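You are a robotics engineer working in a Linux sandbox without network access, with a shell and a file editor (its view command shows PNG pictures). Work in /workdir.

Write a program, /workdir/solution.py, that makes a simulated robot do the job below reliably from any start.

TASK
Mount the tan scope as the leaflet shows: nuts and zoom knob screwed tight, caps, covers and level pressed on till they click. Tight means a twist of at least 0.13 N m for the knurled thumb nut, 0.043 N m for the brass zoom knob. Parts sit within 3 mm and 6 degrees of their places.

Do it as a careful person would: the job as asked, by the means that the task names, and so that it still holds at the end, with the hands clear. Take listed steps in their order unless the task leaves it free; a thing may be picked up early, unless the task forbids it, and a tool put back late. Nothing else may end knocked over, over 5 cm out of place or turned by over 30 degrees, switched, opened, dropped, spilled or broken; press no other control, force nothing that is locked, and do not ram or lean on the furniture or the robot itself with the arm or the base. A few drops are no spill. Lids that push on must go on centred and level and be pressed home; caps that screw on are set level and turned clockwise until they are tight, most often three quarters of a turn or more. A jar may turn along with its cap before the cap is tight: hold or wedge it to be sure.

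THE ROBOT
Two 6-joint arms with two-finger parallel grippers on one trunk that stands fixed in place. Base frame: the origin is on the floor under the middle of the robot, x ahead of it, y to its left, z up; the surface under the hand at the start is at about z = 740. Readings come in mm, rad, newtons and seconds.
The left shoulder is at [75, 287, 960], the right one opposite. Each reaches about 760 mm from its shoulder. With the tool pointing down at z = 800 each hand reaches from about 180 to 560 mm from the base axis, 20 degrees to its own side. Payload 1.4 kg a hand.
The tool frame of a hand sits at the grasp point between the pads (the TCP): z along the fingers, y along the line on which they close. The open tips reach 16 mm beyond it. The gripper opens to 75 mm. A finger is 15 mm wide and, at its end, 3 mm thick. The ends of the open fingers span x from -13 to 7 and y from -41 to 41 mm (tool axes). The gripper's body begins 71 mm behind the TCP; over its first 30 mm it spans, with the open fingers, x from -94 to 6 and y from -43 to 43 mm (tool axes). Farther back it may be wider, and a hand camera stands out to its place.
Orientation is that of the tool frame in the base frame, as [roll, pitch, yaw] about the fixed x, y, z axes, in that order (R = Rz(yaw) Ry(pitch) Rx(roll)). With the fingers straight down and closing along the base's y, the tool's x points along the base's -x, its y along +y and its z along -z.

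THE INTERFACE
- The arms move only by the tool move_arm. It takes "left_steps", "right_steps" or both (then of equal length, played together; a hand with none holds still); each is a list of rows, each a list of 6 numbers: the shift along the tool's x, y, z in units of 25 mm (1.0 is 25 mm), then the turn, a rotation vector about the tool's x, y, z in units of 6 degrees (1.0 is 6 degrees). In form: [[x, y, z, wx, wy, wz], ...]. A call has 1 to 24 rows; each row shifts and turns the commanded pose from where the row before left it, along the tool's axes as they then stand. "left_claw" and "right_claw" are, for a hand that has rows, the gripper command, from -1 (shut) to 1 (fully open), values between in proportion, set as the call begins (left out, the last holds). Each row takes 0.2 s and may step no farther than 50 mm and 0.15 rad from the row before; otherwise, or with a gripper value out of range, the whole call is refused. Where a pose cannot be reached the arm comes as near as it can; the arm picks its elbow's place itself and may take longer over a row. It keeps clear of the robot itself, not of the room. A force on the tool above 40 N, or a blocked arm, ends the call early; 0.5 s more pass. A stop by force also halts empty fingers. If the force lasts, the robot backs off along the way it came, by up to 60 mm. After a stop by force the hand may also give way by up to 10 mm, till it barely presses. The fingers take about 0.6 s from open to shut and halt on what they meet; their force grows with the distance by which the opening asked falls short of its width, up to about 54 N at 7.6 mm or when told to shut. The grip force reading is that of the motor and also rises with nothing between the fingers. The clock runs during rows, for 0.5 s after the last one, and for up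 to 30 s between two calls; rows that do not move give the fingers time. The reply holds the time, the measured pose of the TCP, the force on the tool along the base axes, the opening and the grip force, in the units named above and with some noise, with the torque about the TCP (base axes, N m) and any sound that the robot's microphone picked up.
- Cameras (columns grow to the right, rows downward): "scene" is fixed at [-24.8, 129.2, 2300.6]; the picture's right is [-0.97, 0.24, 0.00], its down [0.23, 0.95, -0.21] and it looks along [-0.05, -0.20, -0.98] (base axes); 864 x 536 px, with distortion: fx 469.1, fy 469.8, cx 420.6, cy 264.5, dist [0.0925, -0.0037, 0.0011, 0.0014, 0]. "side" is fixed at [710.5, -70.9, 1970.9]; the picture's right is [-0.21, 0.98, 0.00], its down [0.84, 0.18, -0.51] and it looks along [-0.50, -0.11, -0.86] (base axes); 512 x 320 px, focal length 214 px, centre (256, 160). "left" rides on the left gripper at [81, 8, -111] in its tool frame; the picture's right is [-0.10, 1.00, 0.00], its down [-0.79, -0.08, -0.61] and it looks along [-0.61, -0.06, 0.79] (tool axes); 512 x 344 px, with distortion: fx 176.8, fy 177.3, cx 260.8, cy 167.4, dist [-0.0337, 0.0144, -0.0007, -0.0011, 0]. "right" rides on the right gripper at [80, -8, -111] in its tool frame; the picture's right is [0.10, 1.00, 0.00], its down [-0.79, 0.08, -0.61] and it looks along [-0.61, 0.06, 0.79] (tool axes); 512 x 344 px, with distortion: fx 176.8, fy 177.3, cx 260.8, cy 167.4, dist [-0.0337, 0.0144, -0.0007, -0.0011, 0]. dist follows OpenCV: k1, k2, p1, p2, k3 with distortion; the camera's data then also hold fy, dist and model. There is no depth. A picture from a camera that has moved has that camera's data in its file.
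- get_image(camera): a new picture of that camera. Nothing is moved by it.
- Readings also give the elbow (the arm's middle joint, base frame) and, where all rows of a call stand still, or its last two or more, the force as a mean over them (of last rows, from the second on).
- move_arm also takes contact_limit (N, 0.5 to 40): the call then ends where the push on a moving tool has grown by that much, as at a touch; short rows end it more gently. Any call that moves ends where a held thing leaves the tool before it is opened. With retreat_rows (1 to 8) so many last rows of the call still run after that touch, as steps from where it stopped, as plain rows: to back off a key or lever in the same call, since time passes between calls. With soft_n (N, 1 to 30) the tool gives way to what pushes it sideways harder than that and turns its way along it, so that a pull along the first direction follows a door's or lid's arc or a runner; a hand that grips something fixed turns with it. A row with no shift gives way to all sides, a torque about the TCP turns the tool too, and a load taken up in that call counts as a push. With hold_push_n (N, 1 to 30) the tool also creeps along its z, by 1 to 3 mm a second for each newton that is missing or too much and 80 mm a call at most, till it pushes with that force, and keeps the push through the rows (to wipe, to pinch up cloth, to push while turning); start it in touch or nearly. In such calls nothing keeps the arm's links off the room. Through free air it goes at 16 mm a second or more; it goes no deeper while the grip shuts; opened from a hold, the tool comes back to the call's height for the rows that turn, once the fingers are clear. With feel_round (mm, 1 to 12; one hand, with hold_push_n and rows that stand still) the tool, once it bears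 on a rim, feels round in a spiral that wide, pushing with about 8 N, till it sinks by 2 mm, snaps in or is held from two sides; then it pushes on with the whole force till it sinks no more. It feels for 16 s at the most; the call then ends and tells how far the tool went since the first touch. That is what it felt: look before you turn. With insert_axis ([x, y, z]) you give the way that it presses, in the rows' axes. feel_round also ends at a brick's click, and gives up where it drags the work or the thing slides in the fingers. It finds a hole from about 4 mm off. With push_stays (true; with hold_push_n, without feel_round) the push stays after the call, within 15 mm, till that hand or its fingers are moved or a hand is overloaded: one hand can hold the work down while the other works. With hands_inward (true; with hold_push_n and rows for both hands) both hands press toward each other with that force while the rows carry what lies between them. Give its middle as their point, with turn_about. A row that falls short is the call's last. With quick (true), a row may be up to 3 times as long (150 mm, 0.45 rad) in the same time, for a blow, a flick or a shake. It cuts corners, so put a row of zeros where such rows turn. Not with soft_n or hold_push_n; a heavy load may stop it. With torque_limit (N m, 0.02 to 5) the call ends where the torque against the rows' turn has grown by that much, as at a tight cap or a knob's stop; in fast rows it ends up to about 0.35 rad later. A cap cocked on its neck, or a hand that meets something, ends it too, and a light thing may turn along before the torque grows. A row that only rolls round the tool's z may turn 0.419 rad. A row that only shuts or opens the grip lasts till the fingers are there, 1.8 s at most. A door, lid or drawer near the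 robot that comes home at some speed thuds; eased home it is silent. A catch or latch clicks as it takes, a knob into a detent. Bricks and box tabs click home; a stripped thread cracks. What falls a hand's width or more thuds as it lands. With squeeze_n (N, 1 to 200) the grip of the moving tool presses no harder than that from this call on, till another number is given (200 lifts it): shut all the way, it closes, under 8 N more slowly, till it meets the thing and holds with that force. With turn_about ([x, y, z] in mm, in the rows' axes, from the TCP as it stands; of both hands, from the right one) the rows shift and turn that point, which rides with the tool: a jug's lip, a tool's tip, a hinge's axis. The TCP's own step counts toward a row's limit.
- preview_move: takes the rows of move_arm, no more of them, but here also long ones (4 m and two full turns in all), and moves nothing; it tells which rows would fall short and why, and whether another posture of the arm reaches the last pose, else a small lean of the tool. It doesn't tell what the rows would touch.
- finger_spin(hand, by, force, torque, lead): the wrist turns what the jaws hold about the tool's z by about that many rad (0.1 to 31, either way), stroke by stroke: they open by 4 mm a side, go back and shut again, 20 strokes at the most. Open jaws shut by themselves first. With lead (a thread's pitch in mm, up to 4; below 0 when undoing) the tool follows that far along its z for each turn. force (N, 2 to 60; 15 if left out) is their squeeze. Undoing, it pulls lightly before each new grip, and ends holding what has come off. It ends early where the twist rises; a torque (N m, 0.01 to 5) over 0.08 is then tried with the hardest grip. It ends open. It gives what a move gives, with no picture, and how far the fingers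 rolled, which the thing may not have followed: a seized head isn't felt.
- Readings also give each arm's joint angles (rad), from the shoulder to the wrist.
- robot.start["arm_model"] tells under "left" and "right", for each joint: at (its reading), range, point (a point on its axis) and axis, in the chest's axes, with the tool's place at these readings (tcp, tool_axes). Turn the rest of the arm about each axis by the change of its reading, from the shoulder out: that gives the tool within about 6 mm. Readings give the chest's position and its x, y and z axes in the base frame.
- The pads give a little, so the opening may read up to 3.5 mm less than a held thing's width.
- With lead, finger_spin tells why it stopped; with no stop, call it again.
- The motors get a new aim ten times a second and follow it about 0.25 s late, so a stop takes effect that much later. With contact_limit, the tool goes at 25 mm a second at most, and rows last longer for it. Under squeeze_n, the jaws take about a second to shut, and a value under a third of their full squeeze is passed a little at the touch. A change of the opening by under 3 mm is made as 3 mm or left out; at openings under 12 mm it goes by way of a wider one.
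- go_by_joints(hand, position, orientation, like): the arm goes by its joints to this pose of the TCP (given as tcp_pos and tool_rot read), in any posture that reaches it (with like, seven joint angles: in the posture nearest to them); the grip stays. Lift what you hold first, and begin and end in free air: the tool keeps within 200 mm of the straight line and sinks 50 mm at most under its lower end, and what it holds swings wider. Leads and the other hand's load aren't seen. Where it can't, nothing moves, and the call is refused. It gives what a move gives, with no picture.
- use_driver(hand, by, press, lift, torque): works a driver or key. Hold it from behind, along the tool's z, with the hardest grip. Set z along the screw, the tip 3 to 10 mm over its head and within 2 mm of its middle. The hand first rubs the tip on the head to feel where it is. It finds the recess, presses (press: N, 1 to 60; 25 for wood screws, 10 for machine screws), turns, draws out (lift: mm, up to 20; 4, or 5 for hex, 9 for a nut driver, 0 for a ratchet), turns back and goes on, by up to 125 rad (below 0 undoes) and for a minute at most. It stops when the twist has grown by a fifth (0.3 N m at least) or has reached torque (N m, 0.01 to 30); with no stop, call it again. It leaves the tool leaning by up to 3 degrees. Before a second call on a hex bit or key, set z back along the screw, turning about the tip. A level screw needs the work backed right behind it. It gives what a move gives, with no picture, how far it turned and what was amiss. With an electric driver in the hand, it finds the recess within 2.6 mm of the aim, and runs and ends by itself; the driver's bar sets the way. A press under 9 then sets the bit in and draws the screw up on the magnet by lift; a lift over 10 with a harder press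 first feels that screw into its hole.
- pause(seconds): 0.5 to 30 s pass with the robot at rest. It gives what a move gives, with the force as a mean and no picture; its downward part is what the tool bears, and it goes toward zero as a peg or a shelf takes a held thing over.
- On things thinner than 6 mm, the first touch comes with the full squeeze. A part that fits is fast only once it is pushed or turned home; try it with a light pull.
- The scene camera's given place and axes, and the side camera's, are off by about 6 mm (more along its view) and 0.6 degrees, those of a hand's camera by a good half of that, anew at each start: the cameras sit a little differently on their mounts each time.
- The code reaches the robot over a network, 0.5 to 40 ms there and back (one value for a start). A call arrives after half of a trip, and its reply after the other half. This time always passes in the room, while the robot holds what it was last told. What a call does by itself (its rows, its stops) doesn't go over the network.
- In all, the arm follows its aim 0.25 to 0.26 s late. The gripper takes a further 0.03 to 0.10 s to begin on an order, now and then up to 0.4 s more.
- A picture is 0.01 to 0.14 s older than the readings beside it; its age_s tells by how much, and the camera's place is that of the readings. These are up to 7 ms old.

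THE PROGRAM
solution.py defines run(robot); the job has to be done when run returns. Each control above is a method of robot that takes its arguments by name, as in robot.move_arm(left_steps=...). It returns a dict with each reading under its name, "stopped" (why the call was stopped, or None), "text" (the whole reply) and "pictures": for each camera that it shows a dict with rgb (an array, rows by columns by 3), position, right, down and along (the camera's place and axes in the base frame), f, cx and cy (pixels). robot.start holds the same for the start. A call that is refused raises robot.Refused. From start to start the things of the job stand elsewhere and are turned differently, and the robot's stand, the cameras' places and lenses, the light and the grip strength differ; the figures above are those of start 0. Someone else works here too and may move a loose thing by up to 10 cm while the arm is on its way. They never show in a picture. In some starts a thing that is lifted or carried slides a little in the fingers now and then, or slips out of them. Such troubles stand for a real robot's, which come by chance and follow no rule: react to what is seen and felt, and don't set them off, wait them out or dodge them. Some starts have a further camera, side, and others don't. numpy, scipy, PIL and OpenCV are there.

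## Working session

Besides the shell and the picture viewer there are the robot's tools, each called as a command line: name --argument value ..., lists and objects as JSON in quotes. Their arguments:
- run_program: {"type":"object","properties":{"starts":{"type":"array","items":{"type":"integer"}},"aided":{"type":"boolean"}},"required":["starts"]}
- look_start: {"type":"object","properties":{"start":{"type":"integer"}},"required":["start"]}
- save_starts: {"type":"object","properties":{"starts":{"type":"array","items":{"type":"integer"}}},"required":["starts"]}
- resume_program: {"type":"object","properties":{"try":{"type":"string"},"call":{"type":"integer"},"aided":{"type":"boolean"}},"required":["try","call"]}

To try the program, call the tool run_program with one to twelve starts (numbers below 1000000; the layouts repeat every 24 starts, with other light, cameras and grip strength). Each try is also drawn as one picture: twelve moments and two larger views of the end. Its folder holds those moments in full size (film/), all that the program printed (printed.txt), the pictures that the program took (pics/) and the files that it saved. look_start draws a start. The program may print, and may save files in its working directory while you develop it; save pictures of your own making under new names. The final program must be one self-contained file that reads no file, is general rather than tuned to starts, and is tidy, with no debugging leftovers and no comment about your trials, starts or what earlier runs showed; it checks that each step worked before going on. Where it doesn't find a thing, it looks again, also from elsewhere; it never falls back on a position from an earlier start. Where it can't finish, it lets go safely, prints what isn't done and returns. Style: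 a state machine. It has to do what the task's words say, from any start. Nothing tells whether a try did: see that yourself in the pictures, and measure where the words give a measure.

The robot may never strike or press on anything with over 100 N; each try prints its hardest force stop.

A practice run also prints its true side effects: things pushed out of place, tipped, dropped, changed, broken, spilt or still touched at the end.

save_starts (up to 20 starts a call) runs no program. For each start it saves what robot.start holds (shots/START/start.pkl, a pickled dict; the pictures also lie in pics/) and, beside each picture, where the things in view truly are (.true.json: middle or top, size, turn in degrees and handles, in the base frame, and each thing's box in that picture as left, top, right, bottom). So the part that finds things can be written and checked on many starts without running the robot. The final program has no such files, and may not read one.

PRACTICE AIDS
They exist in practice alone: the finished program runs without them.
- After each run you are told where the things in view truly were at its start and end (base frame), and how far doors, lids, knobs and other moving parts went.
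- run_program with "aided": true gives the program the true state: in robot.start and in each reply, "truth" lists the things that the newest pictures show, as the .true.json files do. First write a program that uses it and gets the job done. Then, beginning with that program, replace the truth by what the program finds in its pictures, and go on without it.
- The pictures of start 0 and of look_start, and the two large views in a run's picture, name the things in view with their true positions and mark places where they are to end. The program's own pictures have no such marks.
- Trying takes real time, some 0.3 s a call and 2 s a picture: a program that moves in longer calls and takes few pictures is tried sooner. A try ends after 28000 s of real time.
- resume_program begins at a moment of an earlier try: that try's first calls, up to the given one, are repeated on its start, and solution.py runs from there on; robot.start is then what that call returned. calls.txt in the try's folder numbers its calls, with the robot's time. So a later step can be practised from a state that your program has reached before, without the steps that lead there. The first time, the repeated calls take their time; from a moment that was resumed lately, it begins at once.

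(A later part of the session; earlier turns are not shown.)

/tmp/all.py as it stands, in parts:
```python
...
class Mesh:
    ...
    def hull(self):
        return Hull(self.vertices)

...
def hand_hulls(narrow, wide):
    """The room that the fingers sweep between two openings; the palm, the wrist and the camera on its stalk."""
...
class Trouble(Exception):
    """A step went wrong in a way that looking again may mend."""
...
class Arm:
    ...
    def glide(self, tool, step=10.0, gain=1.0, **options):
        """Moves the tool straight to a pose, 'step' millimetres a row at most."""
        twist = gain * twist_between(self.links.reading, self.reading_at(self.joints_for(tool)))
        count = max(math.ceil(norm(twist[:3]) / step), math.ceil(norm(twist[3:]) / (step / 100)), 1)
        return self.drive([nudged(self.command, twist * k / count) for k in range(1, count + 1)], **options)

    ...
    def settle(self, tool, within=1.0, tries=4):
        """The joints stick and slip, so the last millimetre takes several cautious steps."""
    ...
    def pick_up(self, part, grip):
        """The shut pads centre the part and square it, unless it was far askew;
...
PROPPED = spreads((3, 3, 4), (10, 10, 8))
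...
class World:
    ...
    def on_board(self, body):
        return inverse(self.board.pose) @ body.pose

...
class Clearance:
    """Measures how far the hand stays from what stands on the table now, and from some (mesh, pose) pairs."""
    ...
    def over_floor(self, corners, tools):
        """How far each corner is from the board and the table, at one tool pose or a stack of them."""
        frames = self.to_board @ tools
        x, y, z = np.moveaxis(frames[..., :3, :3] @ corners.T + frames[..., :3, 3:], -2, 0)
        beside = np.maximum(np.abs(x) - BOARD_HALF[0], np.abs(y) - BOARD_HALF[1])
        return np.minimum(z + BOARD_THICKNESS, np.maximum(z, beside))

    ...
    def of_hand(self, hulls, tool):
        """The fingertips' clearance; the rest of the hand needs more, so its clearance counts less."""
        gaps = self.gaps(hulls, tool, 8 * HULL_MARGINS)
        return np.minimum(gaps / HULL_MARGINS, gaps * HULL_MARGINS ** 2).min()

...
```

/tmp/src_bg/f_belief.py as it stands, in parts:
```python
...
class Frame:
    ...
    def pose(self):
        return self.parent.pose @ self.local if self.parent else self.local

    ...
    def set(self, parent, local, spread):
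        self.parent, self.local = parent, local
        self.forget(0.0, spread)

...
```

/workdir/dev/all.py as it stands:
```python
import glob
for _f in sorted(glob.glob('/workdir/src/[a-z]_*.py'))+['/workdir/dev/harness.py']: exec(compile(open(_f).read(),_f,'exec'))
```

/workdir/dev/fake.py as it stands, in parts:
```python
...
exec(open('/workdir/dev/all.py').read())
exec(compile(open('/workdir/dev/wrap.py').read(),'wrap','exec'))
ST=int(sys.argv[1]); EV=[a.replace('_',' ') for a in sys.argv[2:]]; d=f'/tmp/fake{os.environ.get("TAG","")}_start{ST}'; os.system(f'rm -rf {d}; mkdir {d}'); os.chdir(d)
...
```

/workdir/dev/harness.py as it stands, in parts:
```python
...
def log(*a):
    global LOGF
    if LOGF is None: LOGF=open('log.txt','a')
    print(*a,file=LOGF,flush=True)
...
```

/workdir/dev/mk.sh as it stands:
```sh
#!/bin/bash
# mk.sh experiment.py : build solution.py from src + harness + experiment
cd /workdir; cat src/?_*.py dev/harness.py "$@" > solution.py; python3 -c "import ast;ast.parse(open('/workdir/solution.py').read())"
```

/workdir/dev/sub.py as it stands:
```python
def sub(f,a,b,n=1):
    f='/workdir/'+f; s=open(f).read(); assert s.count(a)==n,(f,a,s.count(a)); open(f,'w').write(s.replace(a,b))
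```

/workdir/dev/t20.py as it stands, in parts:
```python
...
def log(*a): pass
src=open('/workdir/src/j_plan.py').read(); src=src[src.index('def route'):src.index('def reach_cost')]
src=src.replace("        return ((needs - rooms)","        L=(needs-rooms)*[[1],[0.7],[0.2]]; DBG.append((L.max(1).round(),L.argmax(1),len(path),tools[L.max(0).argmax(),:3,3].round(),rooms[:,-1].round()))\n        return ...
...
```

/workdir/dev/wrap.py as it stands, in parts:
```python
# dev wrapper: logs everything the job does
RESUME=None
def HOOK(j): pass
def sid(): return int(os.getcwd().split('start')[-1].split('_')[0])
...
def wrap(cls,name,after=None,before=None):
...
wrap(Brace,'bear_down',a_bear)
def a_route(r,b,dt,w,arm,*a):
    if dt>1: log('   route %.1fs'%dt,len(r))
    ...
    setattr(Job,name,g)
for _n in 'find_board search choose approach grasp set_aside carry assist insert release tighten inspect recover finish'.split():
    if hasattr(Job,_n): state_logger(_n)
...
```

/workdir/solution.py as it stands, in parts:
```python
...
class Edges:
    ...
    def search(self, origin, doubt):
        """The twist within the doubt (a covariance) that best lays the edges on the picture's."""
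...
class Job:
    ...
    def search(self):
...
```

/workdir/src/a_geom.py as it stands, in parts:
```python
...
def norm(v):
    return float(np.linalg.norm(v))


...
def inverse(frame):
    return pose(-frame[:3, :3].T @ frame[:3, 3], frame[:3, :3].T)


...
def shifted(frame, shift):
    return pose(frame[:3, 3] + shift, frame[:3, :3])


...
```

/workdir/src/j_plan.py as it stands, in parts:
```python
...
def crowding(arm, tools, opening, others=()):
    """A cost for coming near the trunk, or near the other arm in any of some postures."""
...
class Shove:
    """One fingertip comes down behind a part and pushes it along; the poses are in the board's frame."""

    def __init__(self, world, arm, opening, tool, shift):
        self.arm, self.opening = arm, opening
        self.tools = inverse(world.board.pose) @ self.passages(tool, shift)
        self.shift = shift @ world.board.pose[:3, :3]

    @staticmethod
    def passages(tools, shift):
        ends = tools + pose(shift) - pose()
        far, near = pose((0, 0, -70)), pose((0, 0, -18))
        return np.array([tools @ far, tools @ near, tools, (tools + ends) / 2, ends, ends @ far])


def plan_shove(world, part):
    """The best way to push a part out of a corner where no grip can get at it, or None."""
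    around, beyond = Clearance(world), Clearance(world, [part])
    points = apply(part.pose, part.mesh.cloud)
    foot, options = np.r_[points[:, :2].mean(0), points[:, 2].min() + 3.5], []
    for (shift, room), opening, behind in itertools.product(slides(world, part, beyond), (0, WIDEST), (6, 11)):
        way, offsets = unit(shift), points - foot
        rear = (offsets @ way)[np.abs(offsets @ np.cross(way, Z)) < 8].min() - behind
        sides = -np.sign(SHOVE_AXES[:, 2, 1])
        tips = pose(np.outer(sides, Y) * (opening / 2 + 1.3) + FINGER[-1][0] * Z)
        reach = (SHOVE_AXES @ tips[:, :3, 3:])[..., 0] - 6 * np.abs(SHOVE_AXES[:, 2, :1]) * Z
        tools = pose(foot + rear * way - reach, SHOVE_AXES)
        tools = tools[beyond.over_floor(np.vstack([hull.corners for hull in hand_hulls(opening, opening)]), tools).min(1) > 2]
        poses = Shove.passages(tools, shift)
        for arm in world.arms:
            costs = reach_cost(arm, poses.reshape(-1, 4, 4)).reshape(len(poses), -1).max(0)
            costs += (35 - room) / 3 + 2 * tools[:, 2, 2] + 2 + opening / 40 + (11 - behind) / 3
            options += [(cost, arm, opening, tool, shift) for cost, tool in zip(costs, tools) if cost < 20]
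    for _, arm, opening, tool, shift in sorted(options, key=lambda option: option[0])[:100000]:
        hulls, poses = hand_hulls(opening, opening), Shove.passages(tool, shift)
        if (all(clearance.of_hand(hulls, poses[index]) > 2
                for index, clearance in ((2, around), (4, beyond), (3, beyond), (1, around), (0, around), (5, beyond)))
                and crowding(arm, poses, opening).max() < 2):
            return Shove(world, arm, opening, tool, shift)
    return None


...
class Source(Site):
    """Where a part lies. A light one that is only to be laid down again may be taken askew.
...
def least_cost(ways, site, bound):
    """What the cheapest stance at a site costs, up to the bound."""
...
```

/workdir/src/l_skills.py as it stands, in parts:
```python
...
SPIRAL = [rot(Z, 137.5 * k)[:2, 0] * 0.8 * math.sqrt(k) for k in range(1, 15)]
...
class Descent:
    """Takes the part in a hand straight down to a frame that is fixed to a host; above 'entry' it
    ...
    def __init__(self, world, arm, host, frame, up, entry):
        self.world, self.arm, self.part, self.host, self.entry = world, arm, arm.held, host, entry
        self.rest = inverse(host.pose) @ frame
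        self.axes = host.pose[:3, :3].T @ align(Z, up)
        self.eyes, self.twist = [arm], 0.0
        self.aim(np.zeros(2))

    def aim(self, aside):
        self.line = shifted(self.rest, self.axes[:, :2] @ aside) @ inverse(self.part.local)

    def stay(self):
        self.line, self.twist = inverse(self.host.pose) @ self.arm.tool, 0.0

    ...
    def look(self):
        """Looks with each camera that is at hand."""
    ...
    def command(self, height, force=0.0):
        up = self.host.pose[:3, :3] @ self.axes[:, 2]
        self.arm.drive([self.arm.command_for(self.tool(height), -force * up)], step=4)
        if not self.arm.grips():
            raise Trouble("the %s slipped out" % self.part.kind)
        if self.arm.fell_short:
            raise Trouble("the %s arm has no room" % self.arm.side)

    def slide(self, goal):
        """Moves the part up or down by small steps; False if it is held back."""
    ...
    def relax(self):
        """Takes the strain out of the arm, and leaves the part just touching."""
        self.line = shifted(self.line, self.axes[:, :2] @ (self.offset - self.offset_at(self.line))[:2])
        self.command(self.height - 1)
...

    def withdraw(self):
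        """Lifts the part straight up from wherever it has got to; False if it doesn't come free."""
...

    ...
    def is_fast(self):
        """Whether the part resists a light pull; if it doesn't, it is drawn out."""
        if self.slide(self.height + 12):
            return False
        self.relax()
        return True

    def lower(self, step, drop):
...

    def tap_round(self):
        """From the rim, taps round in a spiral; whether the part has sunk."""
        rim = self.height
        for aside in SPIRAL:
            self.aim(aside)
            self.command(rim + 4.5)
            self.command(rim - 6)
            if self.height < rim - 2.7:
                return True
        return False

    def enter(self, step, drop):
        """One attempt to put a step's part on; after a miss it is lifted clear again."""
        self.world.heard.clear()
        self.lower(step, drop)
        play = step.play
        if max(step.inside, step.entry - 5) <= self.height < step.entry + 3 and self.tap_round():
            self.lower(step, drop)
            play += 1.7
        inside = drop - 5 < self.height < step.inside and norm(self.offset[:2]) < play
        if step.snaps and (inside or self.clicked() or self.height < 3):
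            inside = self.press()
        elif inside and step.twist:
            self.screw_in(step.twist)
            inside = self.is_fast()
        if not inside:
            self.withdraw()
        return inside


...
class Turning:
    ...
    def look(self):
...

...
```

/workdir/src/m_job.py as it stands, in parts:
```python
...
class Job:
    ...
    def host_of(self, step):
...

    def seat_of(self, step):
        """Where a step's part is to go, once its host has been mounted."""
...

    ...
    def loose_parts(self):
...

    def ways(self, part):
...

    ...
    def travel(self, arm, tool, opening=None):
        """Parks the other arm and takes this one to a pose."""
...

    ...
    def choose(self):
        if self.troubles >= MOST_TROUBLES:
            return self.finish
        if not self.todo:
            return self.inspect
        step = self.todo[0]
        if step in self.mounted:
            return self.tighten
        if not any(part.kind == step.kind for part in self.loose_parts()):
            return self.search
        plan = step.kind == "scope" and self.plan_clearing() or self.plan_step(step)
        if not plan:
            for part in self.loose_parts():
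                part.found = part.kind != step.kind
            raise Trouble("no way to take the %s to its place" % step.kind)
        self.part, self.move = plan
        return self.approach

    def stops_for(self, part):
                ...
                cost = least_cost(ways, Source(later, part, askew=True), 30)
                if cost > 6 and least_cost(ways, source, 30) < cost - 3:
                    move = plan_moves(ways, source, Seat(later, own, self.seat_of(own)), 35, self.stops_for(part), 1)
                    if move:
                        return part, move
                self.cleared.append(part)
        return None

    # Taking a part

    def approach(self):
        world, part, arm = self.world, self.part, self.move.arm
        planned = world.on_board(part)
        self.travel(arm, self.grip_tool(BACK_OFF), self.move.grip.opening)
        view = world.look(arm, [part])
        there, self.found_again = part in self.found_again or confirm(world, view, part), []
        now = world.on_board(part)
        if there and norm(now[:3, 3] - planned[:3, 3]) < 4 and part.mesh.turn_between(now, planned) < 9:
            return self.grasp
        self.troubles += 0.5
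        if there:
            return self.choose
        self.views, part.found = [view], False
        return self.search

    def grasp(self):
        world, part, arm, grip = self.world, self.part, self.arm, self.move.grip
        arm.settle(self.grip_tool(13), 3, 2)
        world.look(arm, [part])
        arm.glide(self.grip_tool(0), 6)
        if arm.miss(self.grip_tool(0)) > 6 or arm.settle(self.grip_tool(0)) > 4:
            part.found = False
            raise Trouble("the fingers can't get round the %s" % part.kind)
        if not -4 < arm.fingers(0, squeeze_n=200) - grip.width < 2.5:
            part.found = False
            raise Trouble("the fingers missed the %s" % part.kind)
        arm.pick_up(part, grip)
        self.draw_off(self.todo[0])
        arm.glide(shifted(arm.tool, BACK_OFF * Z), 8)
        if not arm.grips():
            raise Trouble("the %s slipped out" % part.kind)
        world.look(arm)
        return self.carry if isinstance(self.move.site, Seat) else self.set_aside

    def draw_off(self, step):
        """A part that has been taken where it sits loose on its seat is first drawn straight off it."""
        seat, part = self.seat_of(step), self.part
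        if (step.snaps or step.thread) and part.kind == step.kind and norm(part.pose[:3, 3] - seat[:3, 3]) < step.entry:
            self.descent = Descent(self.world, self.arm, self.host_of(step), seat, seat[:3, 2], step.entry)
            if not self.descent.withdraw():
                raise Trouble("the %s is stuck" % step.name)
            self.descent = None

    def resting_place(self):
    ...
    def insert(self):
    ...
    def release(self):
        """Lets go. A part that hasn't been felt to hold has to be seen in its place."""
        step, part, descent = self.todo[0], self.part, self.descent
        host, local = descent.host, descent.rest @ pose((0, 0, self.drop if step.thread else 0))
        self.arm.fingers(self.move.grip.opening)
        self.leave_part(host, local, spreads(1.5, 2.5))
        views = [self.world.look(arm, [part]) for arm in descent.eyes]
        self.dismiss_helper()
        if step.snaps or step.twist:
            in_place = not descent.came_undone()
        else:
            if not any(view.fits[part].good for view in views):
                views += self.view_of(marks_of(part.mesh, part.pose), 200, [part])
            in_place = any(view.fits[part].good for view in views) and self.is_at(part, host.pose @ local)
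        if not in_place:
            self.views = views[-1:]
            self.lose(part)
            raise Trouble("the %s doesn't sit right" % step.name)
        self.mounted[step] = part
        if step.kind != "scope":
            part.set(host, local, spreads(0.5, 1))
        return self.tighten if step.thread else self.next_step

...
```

```bash
cd /workdir; cp -r src bak/src_9; cat > /tmp/ed.py <<'EOF'
import sys; sys.path.insert(0,'/workdir/dev')
from sub import sub
L='src/l_skills.py'
sub(L,'''        self.eyes, self.twist = [arm], 0.0
''','''        self.eyes, self.twist, self.fast = [arm], 0.0, False
''')
sub(L,'''        if self.slide(self.height + 12):
            return False
        self.relax()
        return True
''','''        self.fast = not self.slide(self.height + 12)
        if self.fast:
            self.relax()
        return self.fast

    def has_caught(self, step):
        """Draws the part off its seat; whether a thread holds it back."""
        self.fast = not self.withdraw() and bool(step.thread)
        if self.fast:
            self.relax()
        return self.fast
''')
sub(L,'''    def tap_round(self):
        """From the rim, taps round in a spiral; whether the part has sunk."""
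        rim = self.height
        for aside in SPIRAL:
            self.aim(aside)
            self.command(rim + 4.5)
            self.command(rim - 6)
            if self.height < rim - 2.7:
                return True
        return False
''','''    def tap_round(self, step):
        """From the rim, taps round in a spiral; whether the part has sunk, or caught on a thread."""
        rim = self.height
        for aside in SPIRAL:
            self.aim(aside)
            self.command(rim + 4.5)
            if step.thread and self.height < rim + 1.2:
                self.stay()
                return True
            self.command(rim - 6)
            if self.height < np.clip(step.inside, rim - 2.7, rim - 1.5):
                return True
        return False
''')
sub(L,'and self.tap_round():','and self.tap_round(step):')
sub(L,'''        if not inside:
            self.withdraw()
        return inside
''','''        return inside or self.has_caught(step)
''')
J='src/m_job.py'
sub(J,'''        arm.pick_up(part, grip)
        self.draw_off(self.todo[0])
''','''        arm.pick_up(part, grip)
        if not self.draw_off(self.todo[0]):
            return self.release
''')
sub(J,'''        """A part that has been taken where it sits loose on its seat is first drawn straight off it."""
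        seat, part = self.seat_of(step), self.part
        if (step.snaps or step.thread) and part.kind == step.kind and norm(part.pose[:3, 3] - seat[:3, 3]) < step.entry:
            self.descent = Descent(self.world, self.arm, self.host_of(step), seat, seat[:3, 2], step.entry)
            if not self.descent.withdraw():
                raise Trouble("the %s is stuck" % step.name)
            self.descent = None
''','''        """A part that has been taken where it sits on its seat is first drawn straight off it;
        False if it is on its thread already."""
        seat, part = self.seat_of(step), self.part
        if (step.snaps or step.thread) and part.kind == step.kind and norm(part.pose[:3, 3] - seat[:3, 3]) < step.entry:
            self.descent = descent = Descent(self.world, self.arm, self.host_of(step), seat, seat[:3, 2], step.entry)
            self.drop = np.clip(descent.height, 0, step.drops[0])
            if descent.has_caught(step):
                return False
            if descent.height < step.entry:
                raise Trouble("the %s is stuck" % step.name)
            self.descent = None
        return True
''')
sub(J,'''        if step.snaps or step.twist:
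            in_place''','''        if step.snaps or descent.fast:
            in_place''')
sub(J,'''        if not plan:
            for part in self.loose_parts():
                part.found = part.kind != step.kind
            raise Trouble("no way to take the %s to its place" % step.kind)
        self.part, self.move = plan
        return self.approach
''','''        if not plan:
            return self.dislodge
        self.part, self.move = plan
        return self.approach
''')
sub(J,'''    # Taking a part

''','''    # Taking a part

    def dislodge(self):
        """There is no way to take the part that is wanted. If it lies in a corner, a fingertip pushes it out.
        In any case it is looked for anew."""
        world, kind = self.world, self.todo[0].kind
        parts = [part for part in self.loose_parts() if part.kind == kind]
        part = parts[0]
        source = Source(Clearance(world, [part]), part, askew=True)
        shove = kind != "scope" and least_cost(self.ways(part), source, 20) == 20 and plan_shove(world, part)
        if not shove:
            for part in parts:
                part.found = False
            raise Trouble("no way to take the %s to its place" % kind)
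        self.troubles += 1
        self.travel(shove.arm, shove.tool(0), shove.opening)
        for stage in (1, 2):
            world.look(self.arm)
            self.arm.glide(shove.tool(stage), 6)
            if self.arm.settle(shove.tool(stage), 1.5, 3) > 5:
                raise Trouble("the fingertip can't get behind the %s" % kind)
        for stage in (4, 5):
            self.arm.glide(shove.tool(stage), 4)
        part.set(world.board, shifted(world.on_board(part), shove.shift), PROPPED)
        part.found = False
        return self.search

''')
P='src/j_plan.py'
sub(P,'''    """One fingertip comes down behind a part and pushes it along; the poses are in the board's frame."""

    def __init__(self, world, arm, opening, tool, shift):
        self.arm, self.opening = arm, opening
        self.tools = inverse(world.board.pose) @ self.passages(tool, shift)
        self.shift = shift @ world.board.pose[:3, :3]

    @staticmethod
    def passages(tools, shift):
''','''    """One fingertip comes down behind a part and pushes it along the board."""

    def __init__(self, world, arm, opening, tool, shift):
        self.board, self.arm, self.opening = world.board, arm, opening
        self.tools = inverse(self.board.pose) @ self.passages(tool, shift)
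        self.shift = shift @ self.board.pose[:3, :3]

    def tool(self, stage):
        return self.board.pose @ self.tools[stage]

    @staticmethod
    def passages(tools, shift):
        """The stages: far off, near, behind the part, halfway, at the end, and drawn back."""
''')
sub(P,'''        tools = tools[beyond.over_floor(np.vstack([hull.corners for hull in hand_hulls(opening, opening)]), tools).min(1) > 2]
''','''        corners = np.vstack([hull.corners for hull in hand_hulls(opening, opening)])
        tools = tools[beyond.over_floor(corners, tools).min(1) > 2]
''')
sub(P,'''        if (all(clearance.of_hand(hulls, poses[index]) > 2
                for index, clearance in ((2, around), (4, beyond), (3, beyond), (1, around), (0, around), (5, beyond)))
                and crowding(arm, poses, opening).max() < 2):
''','''        if (all((around if stage < 3 else beyond).of_hand(hulls, poses[stage]) > 2 for stage in (2, 4, 3, 1, 0, 5))
                and crowding(arm, poses, opening).max() < 2):
''')
EOF
python3 /tmp/ed.py; awk 'length>120{print FILENAME": "FNR}' src/*; sed -i "s/search choose approach grasp/search choose dislodge approach grasp/" dev/wrap.py; grep -n "def set\b" -A14 src/f_belief.py; ls runs/030_start102/ck_06*; ls runs/030_start109/ck_06*
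```

```text
87:    def set(self, parent, local, spread):
88-        self.parent, self.local = parent, local
89-        self.forget(0.0, spread)
90-
91-    def hand_to(self, parent):
92-        """From now on the frame moves with another parent."""
93-        rows = self.motion_against(parent)
94-        self.local = inverse(parent.pose) @ self.pose
95-        self.parent = parent
96-        self.belief.rewrite(self.slot, rows)
97-
98-
99-class Body(Frame):
100-    """A frame with a shape. It takes part in the scene once it has been found."""
101-
runs/030_start102/ck_0606_choose.pkl
runs/030_start102/ck_0606_recover.pkl
runs/030_start102/ck_0609_search.pkl
runs/030_start102/ck_0625_choose.pkl
runs/030_start102/ck_0625_recover.pkl
runs/030_start102/ck_0628_search.pkl
runs/030_start102/ck_0644_choose.pkl
runs/030_start102/ck_0644_recover.pkl
runs/030_start102/ck_0647_search.pkl
runs/030_start102/ck_0663_choose.pkl
runs/030_start102/ck_0663_recover.pkl
runs/030_start102/ck_0666_search.pkl
runs/030_start102/ck_0682_choose.pkl
runs/030_start102/ck_0682_recover.pkl
runs/030_start102/ck_0685_search.pkl
runs/030_start109/ck_0601_carry.pkl
runs/030_start109/ck_0604_assist.pkl
runs/030_start109/ck_0605_insert.pkl
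runs/030_start109/ck_0668_recover.pkl
runs/030_start109/ck_0675_search.pkl
runs/030_start109/ck_0680_choose.pkl
runs/030_start109/ck_0691_recover.pkl
runs/030_start109/ck_0697_search.pkl
```

```bash
cd /workdir; python3 - <<'EOF'
import sys; sys.path.insert(0,'/workdir/dev')
from sub import sub
sub('dev/wrap.py',"RESUME=None\ndef HOOK(j): pass","RESUME={102:('030_start102',606),109:('030_start109',605)}.get(int(os.getcwd().split('start')[-1].split('_')[0]))\ndef HOOK(j):\n    if j.descent: j.descent.fast=False")
sub('dev/wrap.py',"def a_route(","wrap(None,'plan_shove',lambda r,b,dt,w,p:log('  shove',r and (r.arm.side,r.opening,r.shift.round(),r.tools[2].round(2).tolist()),'%.1fs'%dt,'RSS',__import__('resource').getrusage(0).ru_maxrss//1024))\ndef a_route(")
EOF
dev/mk.sh dev/wrap.py; grep -n "def load_ck" -A3 dev/wrap.py
```

```text
104:def load_ck(run,n):
105-    f=sorted(glob.glob(f'/workdir/runs/{run}/ck_{n:04d}_*.pkl'))[0]
106-    return loads(open(f,'rb').read()),f.split(f'ck_{n:04d}_')[1][:-4]
107-def run(robot):
```

resume_program --try "030_start102" --call 606

```text
start 102: the program ran to its end; ended at 1742 s after 533 calls; force stops 0; side effects: none; picture: runs/031_start102/film.png
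truly, at the start (base frame, mm): tan scope middle [540.0, 85.0, 789.0], turned -90.0 degrees; plain ring strap middle [559.0, -255.0, 762.0], turned 36.0 degrees; ring strap with red seat middle [309.0, -143.0, 765.0], turned 162.0 degrees; knurled thumb nut middle [394.0, -366.0, 762.0], turned -15.0 degrees; knurled thumb nut middle [319.0, -217.0, 762.0], turned 61.0 degrees; knurled thumb nut middle [477.0, -529.0, 762.0], turned 35.0 degrees; knurled thumb nut middle [478.0, -357.0, 762.0], turned -22.0 degrees; red spirit level middle [307.0, -487.0, 761.0], turned 0.0 degrees; brass zoom knob middle [410.0, -500.0, 776.0], turned -90.0 degrees; large turret cap middle [557.0, -115.0, 762.0], turned -107.0 degrees; small turret cap middle [360.0, 151.0, 766.0], turned -90.0 degrees; big lens cover middle [356.0, -294.0, 781.0], turned 0.0 degrees; small lens cover middle [371.0, 234.0, 775.0], turned 0.0 degrees; scope mount jig middle [430.0, -130.0, 789.0], turned -90.0 degrees; green work board middle [430.0, -130.0, 761.0], turned -90.0 degrees
truly, at the end (base frame, mm): tan scope middle [428.0, -130.0, 815.0], turned -89.0 degrees; plain ring strap middle [427.0, -79.0, 821.0], turned 91.0 degrees; ring strap with red seat middle [430.0, -183.0, 824.0], turned 91.0 degrees; knurled thumb nut middle [401.0, -183.0, 832.0], turned 140.0 degrees; knurled thumb nut middle [398.0, -79.0, 832.0], turned -119.0 degrees; knurled thumb nut middle [456.0, -78.0, 832.0], turned 105.0 degrees; knurled thumb nut middle [459.0, -182.0, 832.0], turned 153.0 degrees; red spirit level middle [430.0, -183.0, 842.0], turned 90.0 degrees; brass zoom knob middle [426.0, -38.0, 852.0], turned 77.0 degrees; large turret cap middle [428.0, -130.0, 841.0], turned -87.0 degrees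; small turret cap middle [399.0, -131.0, 811.0], turned -89.0 degrees; big lens cover middle [432.0, -291.0, 811.0], turned 1.0 degrees; small lens cover middle [425.0, 30.0, 811.0], turned 1.0 degrees; patch tin middle [565.0, 490.0, 767.0], turned -90.0 degrees; brass rod guide middle [565.0, 395.0, 767.0], turned -90.0 degrees; scope mount jig middle [429.0, -131.0, 789.0], turned -89.0 degrees
```

```bash
cd /workdir; grep -v "stops so far" runs/031_start102/log.txt | head -32 | cut -c1-200; grep -c . runs/031_start102/log.txt; grep "TROUBLE\|END\|RSS" runs/031_start102/log.txt
```

```text
STATE choose near left nut call 606 t 918 cpu 2
STATE dislodge near left nut call 606 t 918 cpu 3
  shove ('right', 75.0, array([28., 53.,  0.]), [[0.76, -0.54, 0.36, -59.9], [-0.41, -0.83, -0.39, 78.86], [0.51, 0.15, -0.85, 25.16], [0.0, 0.0, 0.0, 1.0]]) 38.0s RSS 161
   look 608 right [-1.3 1.1 -0.4|0.3 0.0 0.1] jig:0.71/239 board:0.87/60 scope:0.72/302 red strap:0.76/18 plain strap:0.81/73 nut:0.11/45 nut:0.46/20 small cap:0.85/47 big cover:0.76/106 small cover:0
   settle 1.1 in 0 trim [1.1 0.1 0.1|-0.3 -0.4 0.1]
   look 610 right [-0.3 -0.1 -0.6|0.2 0.0 -0.1] jig:0.69/232 board:0.93/37 scope:0.65/419 red strap:0.89/25 plain strap:0.79/102 nut:0.10/69 nut:0.71/25 small cap:0.78/60 big cover:0.65/94 hand:0.85/9
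   settle 1.4 in 2 trim [-0.5 0.2 0.3|0.0 0.2 -0.0]
STATE search near left nut call 615 t 966 cpu 42
   vantage ('left', array([429.,  31., 870.]), array([ 0.17, -0.04, -0.98])) 0.1s
   look 619 left [-0.6 -1.7 -0.0|-0.1 -0.0 -0.2] jig:0.61/203 board:0.80/88 stands:0.66/16 scope:0.66/248 red strap:0.60/71 plain strap:0.74/45 nut:0.78/23 nut:0.59/34 nut:0.65/40 big cover:0.75/50 ha
   vantage ('left', array([445., 118., 834.]), array([-0.1 , -0.82, -0.56])) 0.1s
   look 621 left [1.5 2.4 0.6|0.2 -0.0 -0.0] jig:0.58/65 board:0.92/39 scope:0.35/38 plain strap:0.70/6 large cap:0.77/12 small cap:0.70/89 big cover:0.77/11 hand:0.71/40 jig [-0.6 -0.4 0.6|-0.1 -0.1 
  discover 2 False ['nut'] 1.0s | []
   vantage ('left', array([363.,  82., 917.]), array([ 0.,  0., -1.])) 0.0s
   look 623 left [0.9 -1.1 0.2|-0.0 -0.1 0.1] jig:0.62/185 board:0.90/171 stands:0.77/12 scope:0.72/209 red strap:0.60/66 plain strap:0.76/36 nut:0.82/27 nut:0.67/32 nut:0.70/30 large cap:0.92/12 smal
   vantage ('left', array([490.,  76., 905.]), array([ 0.34,  0.  , -0.94])) 0.0s
   look 625 left [0.7 -0.3 0.5|-0.2 -0.1 -0.1] jig:0.70/22 board:0.91/79 scope:0.66/202 plain strap:0.78/89 nut:0.71/50 large cap:0.90/43 hand:0.70/87 jig [-0.6 -0.4 0.6|-0.1 -0.1 -0.1] 0.2s
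   vantage ('right', array([ 349., -363.,  917.]), array([ 0.,  0., -1.])) 0.0s
   look 628 right [0.1 0.1 0.8|0.1 0.1 0.1] jig:0.65/182 board:0.79/212 stands:0.74/33 scope:0.66/206 red strap:0.56/44 plain strap:0.72/43 nut:0.46/32 nut:0.58/19 nut:0.48/28 knob:0.85/21 big cover:0
   vantage ('right', array([ 501., -368.,  913.]), array([ 0.17,  0.  , -0.98])) 0.0s
   look 630 right [-0.7 -0.2 -0.0|0.2 -0.1 -0.0] jig:0.86/50 board:0.96/86 stands:0.79/20 scope:0.79/103 red strap:0.70/152 nut:0.67/42 large cap:0.85/43 hand:0.80/92 jig [-0.6 -0.2 0.6|-0.1 -0.1 -0.1
  discover 6 True [] 2.8s | ['']
STATE choose near left nut call 630 t 996 cpu 48
  plan nut [  5. 160.  10.] left Seat cost 14.5 (0.6 13.4 0.5) w 20.4 take z,x [-0.04 -0.77 -0.64] [-0.14  0.64 -0.76] leave [ 0.6   0.2  -0.77] [0.73 0.24 0.64] 0.3s
STATE approach near left nut call 630 t 996 cpu 48
   look 633 left [-0.5 0.8 0.1|0.0 -0.0 -0.1] jig:0.62/31 board:0.67/17 scope:0.60/22 nut:0.56/29 large cap:0.57/9 small cap:0.39/141 big cover:0.66/7 hand:0.78/50 jig [-0.6 -0.2 0.6|-0.1 -0.1 -0.1] 0
    judge nut [  4. 160.  10.] tilt 89 q-0.00 s0.56 m-1
  confirm nut False True  0.1s
STATE search near left nut call 633 t 1006 cpu 48
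   vantage ('left', array([410.,  22., 866.]), array([ 0.33, -0.09, -0.94])) 0.1s
   look 635 left [0.5 -0.7 -0.4|-0.2 -0.0 -0.1] jig:0.54/223 board:0.90/72 stands:0.74/18 scope:0.68/234 red strap:0.63/59 plain strap:0.74/48 nut:0.66/10 nut:0.63/27 nut:0.70/39 big cover:0.75/61 han
   vantage ('left', array([444., 104., 833.]), array([-0.1 , -0.82, -0.56])) 0.1s
626
  shove ('right', 75.0, array([28., 53.,  0.]), [[0.76, -0.54, 0.36, -59.9], [-0.41, -0.83, -0.39, 78.86], [0.51, 0.15, -0.85, 25.16], [0.0, 0.0, 0.0, 1.0]]) 38.0s RSS 161
END [] t 1742 calls 1139 cpu 90
RSS 178
```

View /workdir/runs/031_start102/film.png

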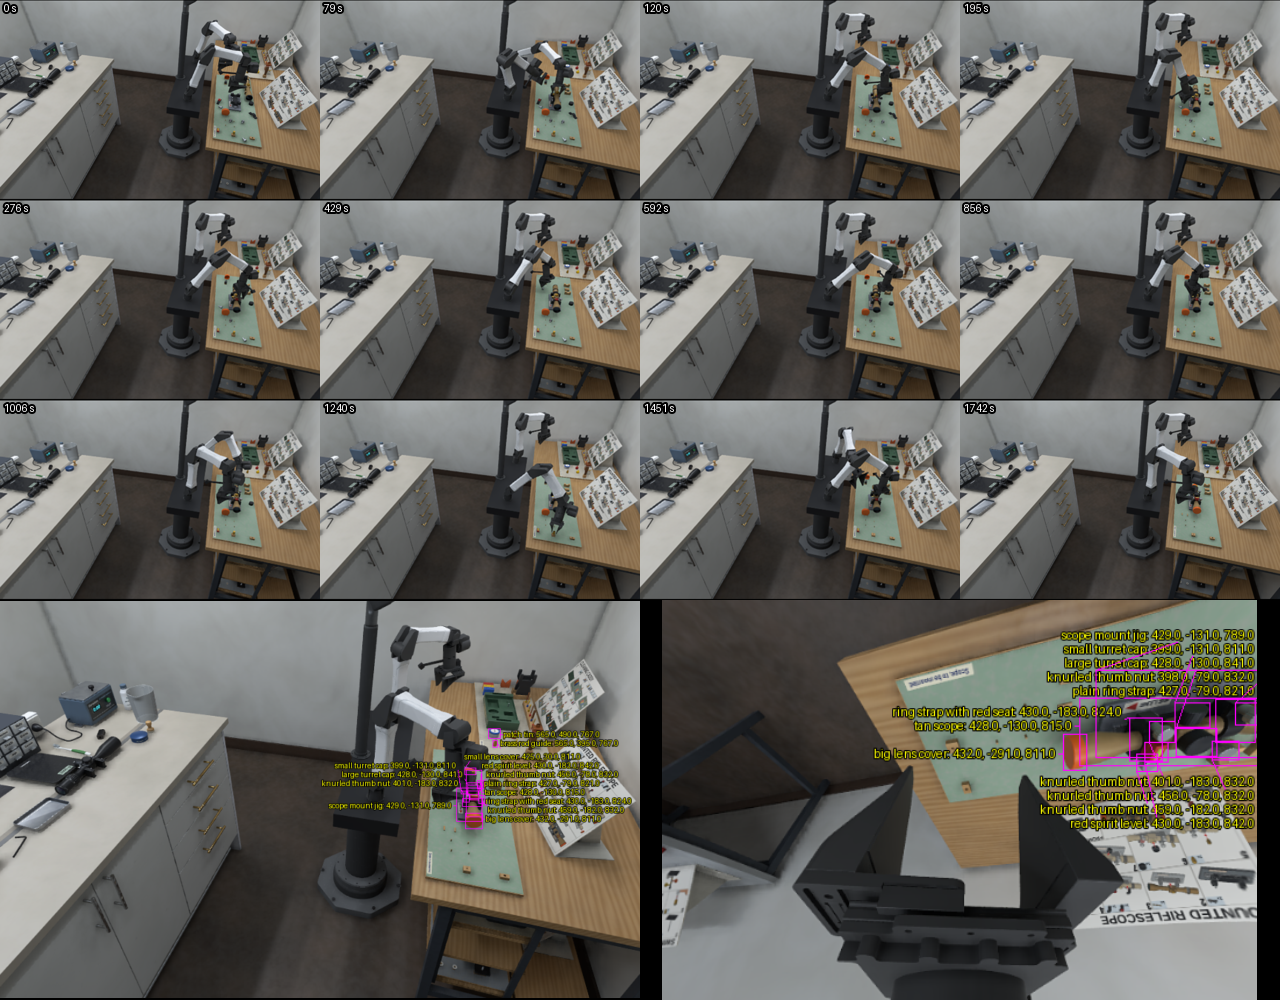

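```bash
cd /workdir; export OMP_NUM_THREADS=1; python3 - <<'EOF'
import sys; sys.path.insert(0,'/workdir/dev')
from sub import sub
import re
s=open('/workdir/dev/wrap.py').read()
s=re.sub(r"RESUME=\{.*\n","RESUME=None\n",s,1); open('/workdir/dev/wrap.py','w').write(s)
EOF
cat src/?_*.py > solution.py; python3 -m pyflakes solution.py 2>&1 | head; awk 'length>120{print FNR}' solution.py
python3 - <<'EOF'
import ast,re
s=open('/workdir/solution.py').read(); t=ast.parse(s)
names=set()
for n in ast.walk(t):
    if isinstance(n,(ast.FunctionDef,ast.ClassDef)): names.add(n.name)
    if isinstance(n,ast.Name) and isinstance(n.ctx,ast.Store): names.add(n.id)
    if isinstance(n,ast.Attribute) and isinstance(n.ctx,ast.Store): names.add(n.attr)
    if isinstance(n,ast.alias): names.add((n.asname or n.name).split('.')[-1])
print([n for n in names if len(re.findall(r'\b'+n+r'\b',s))<2])
print([l for l in s.split('\n') if re.search(r'open\(|truth|pickle|start ?\d|trial|debug|TODO',l)])
EOF
head -30 solution.py; (timeout 400 python3 dev/fake.py 5 | tail -3; grep "TROUBLE\|CRASH\|END" /tmp/fake_start5/log.txt | head)
```

```text
python3.13: No module named pyflakes
[]
[]
import functools
import itertools
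import math
import re

import cv2
import numpy as np
from scipy.spatial import ConvexHull, KDTree
from scipy.spatial.transform import Rotation

# ---------------------------------------------------------------------------
# Rigid motions. Poses are 4 x 4 matrices, lengths are millimetres.
# ---------------------------------------------------------------------------

DEG = math.pi / 180
X, Y, Z = np.eye(3)
DOWN = np.diag([-1.0, 1.0, -1.0])


def norm(v):
    return float(np.linalg.norm(v))


def unit(v):
    v = np.asarray(v, float)
    return v / np.maximum(np.linalg.norm(v, axis=-1, keepdims=True), 1e-12)


def turn(vector):
    """Rotation matrix of a rotation vector."""
END [] t 1032 calls 827 cpu 121
<stdin>:5: DeprecationWarning: 'count' is passed as positional argument
/workdir/dev/fake.py:21: RuntimeWarning: invalid value encountered in sin
  im=im*np.where(mat==MATERIAL['hole'],1+.9*nor[:,2]**2+.8*np.sin(dep*1.3),1)[:,None]
```

```bash
cd /workdir; du -sh runs shots bak dev 2>/dev/null; df -h /workdir | tail -1; ls runs | wc -l
```

```text
9.4G	runs
118M	shots
1.6M	bak
356K	dev
/dev/vda        252G   13G   69G  16% /
86
```

```bash
cd /workdir; du -sh runs/030_start102/* 2>/dev/null | sort -h | tail -4; for d in runs/0[0-2]*_start*; do rm -rf $d/pics $d/v_*.pkl $d/ck_*.pkl; done; du -sh runs
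python3 - <<'EOF'
s=open('/workdir/src/a_geom.py').read()
doc='''"""Mounts the scope on its jig: straps, nuts, zoom knob, turret caps, lens covers and level.

The hand cameras find the board and the parts by fitting their shapes to the pictures, and the same fits
correct what the soft arms' readings say. A state machine (Job) takes the leaflet's steps in order: it
plans a grip, takes the part, guides it home by sight and touch, and checks that it holds.
"""

'''
if not s.startswith('"""'): open('/workdir/src/a_geom.py','w').write(doc+s)
EOF
cat src/?_*.py > solution.py; python3 -c "import solution"; rm -rf __pycache__; cp solution.py bak/final_1.py; cp -r src bak/src_10; wc solution.py
```

```text
2.5M	runs/030_start102/calls.pkl
3.2M	runs/030_start102/film
3.9M	runs/030_start102/ck_0308_search.pkl
47M	runs/030_start102/pics
2.8G	runs
  3131  18056 151624 solution.py
```

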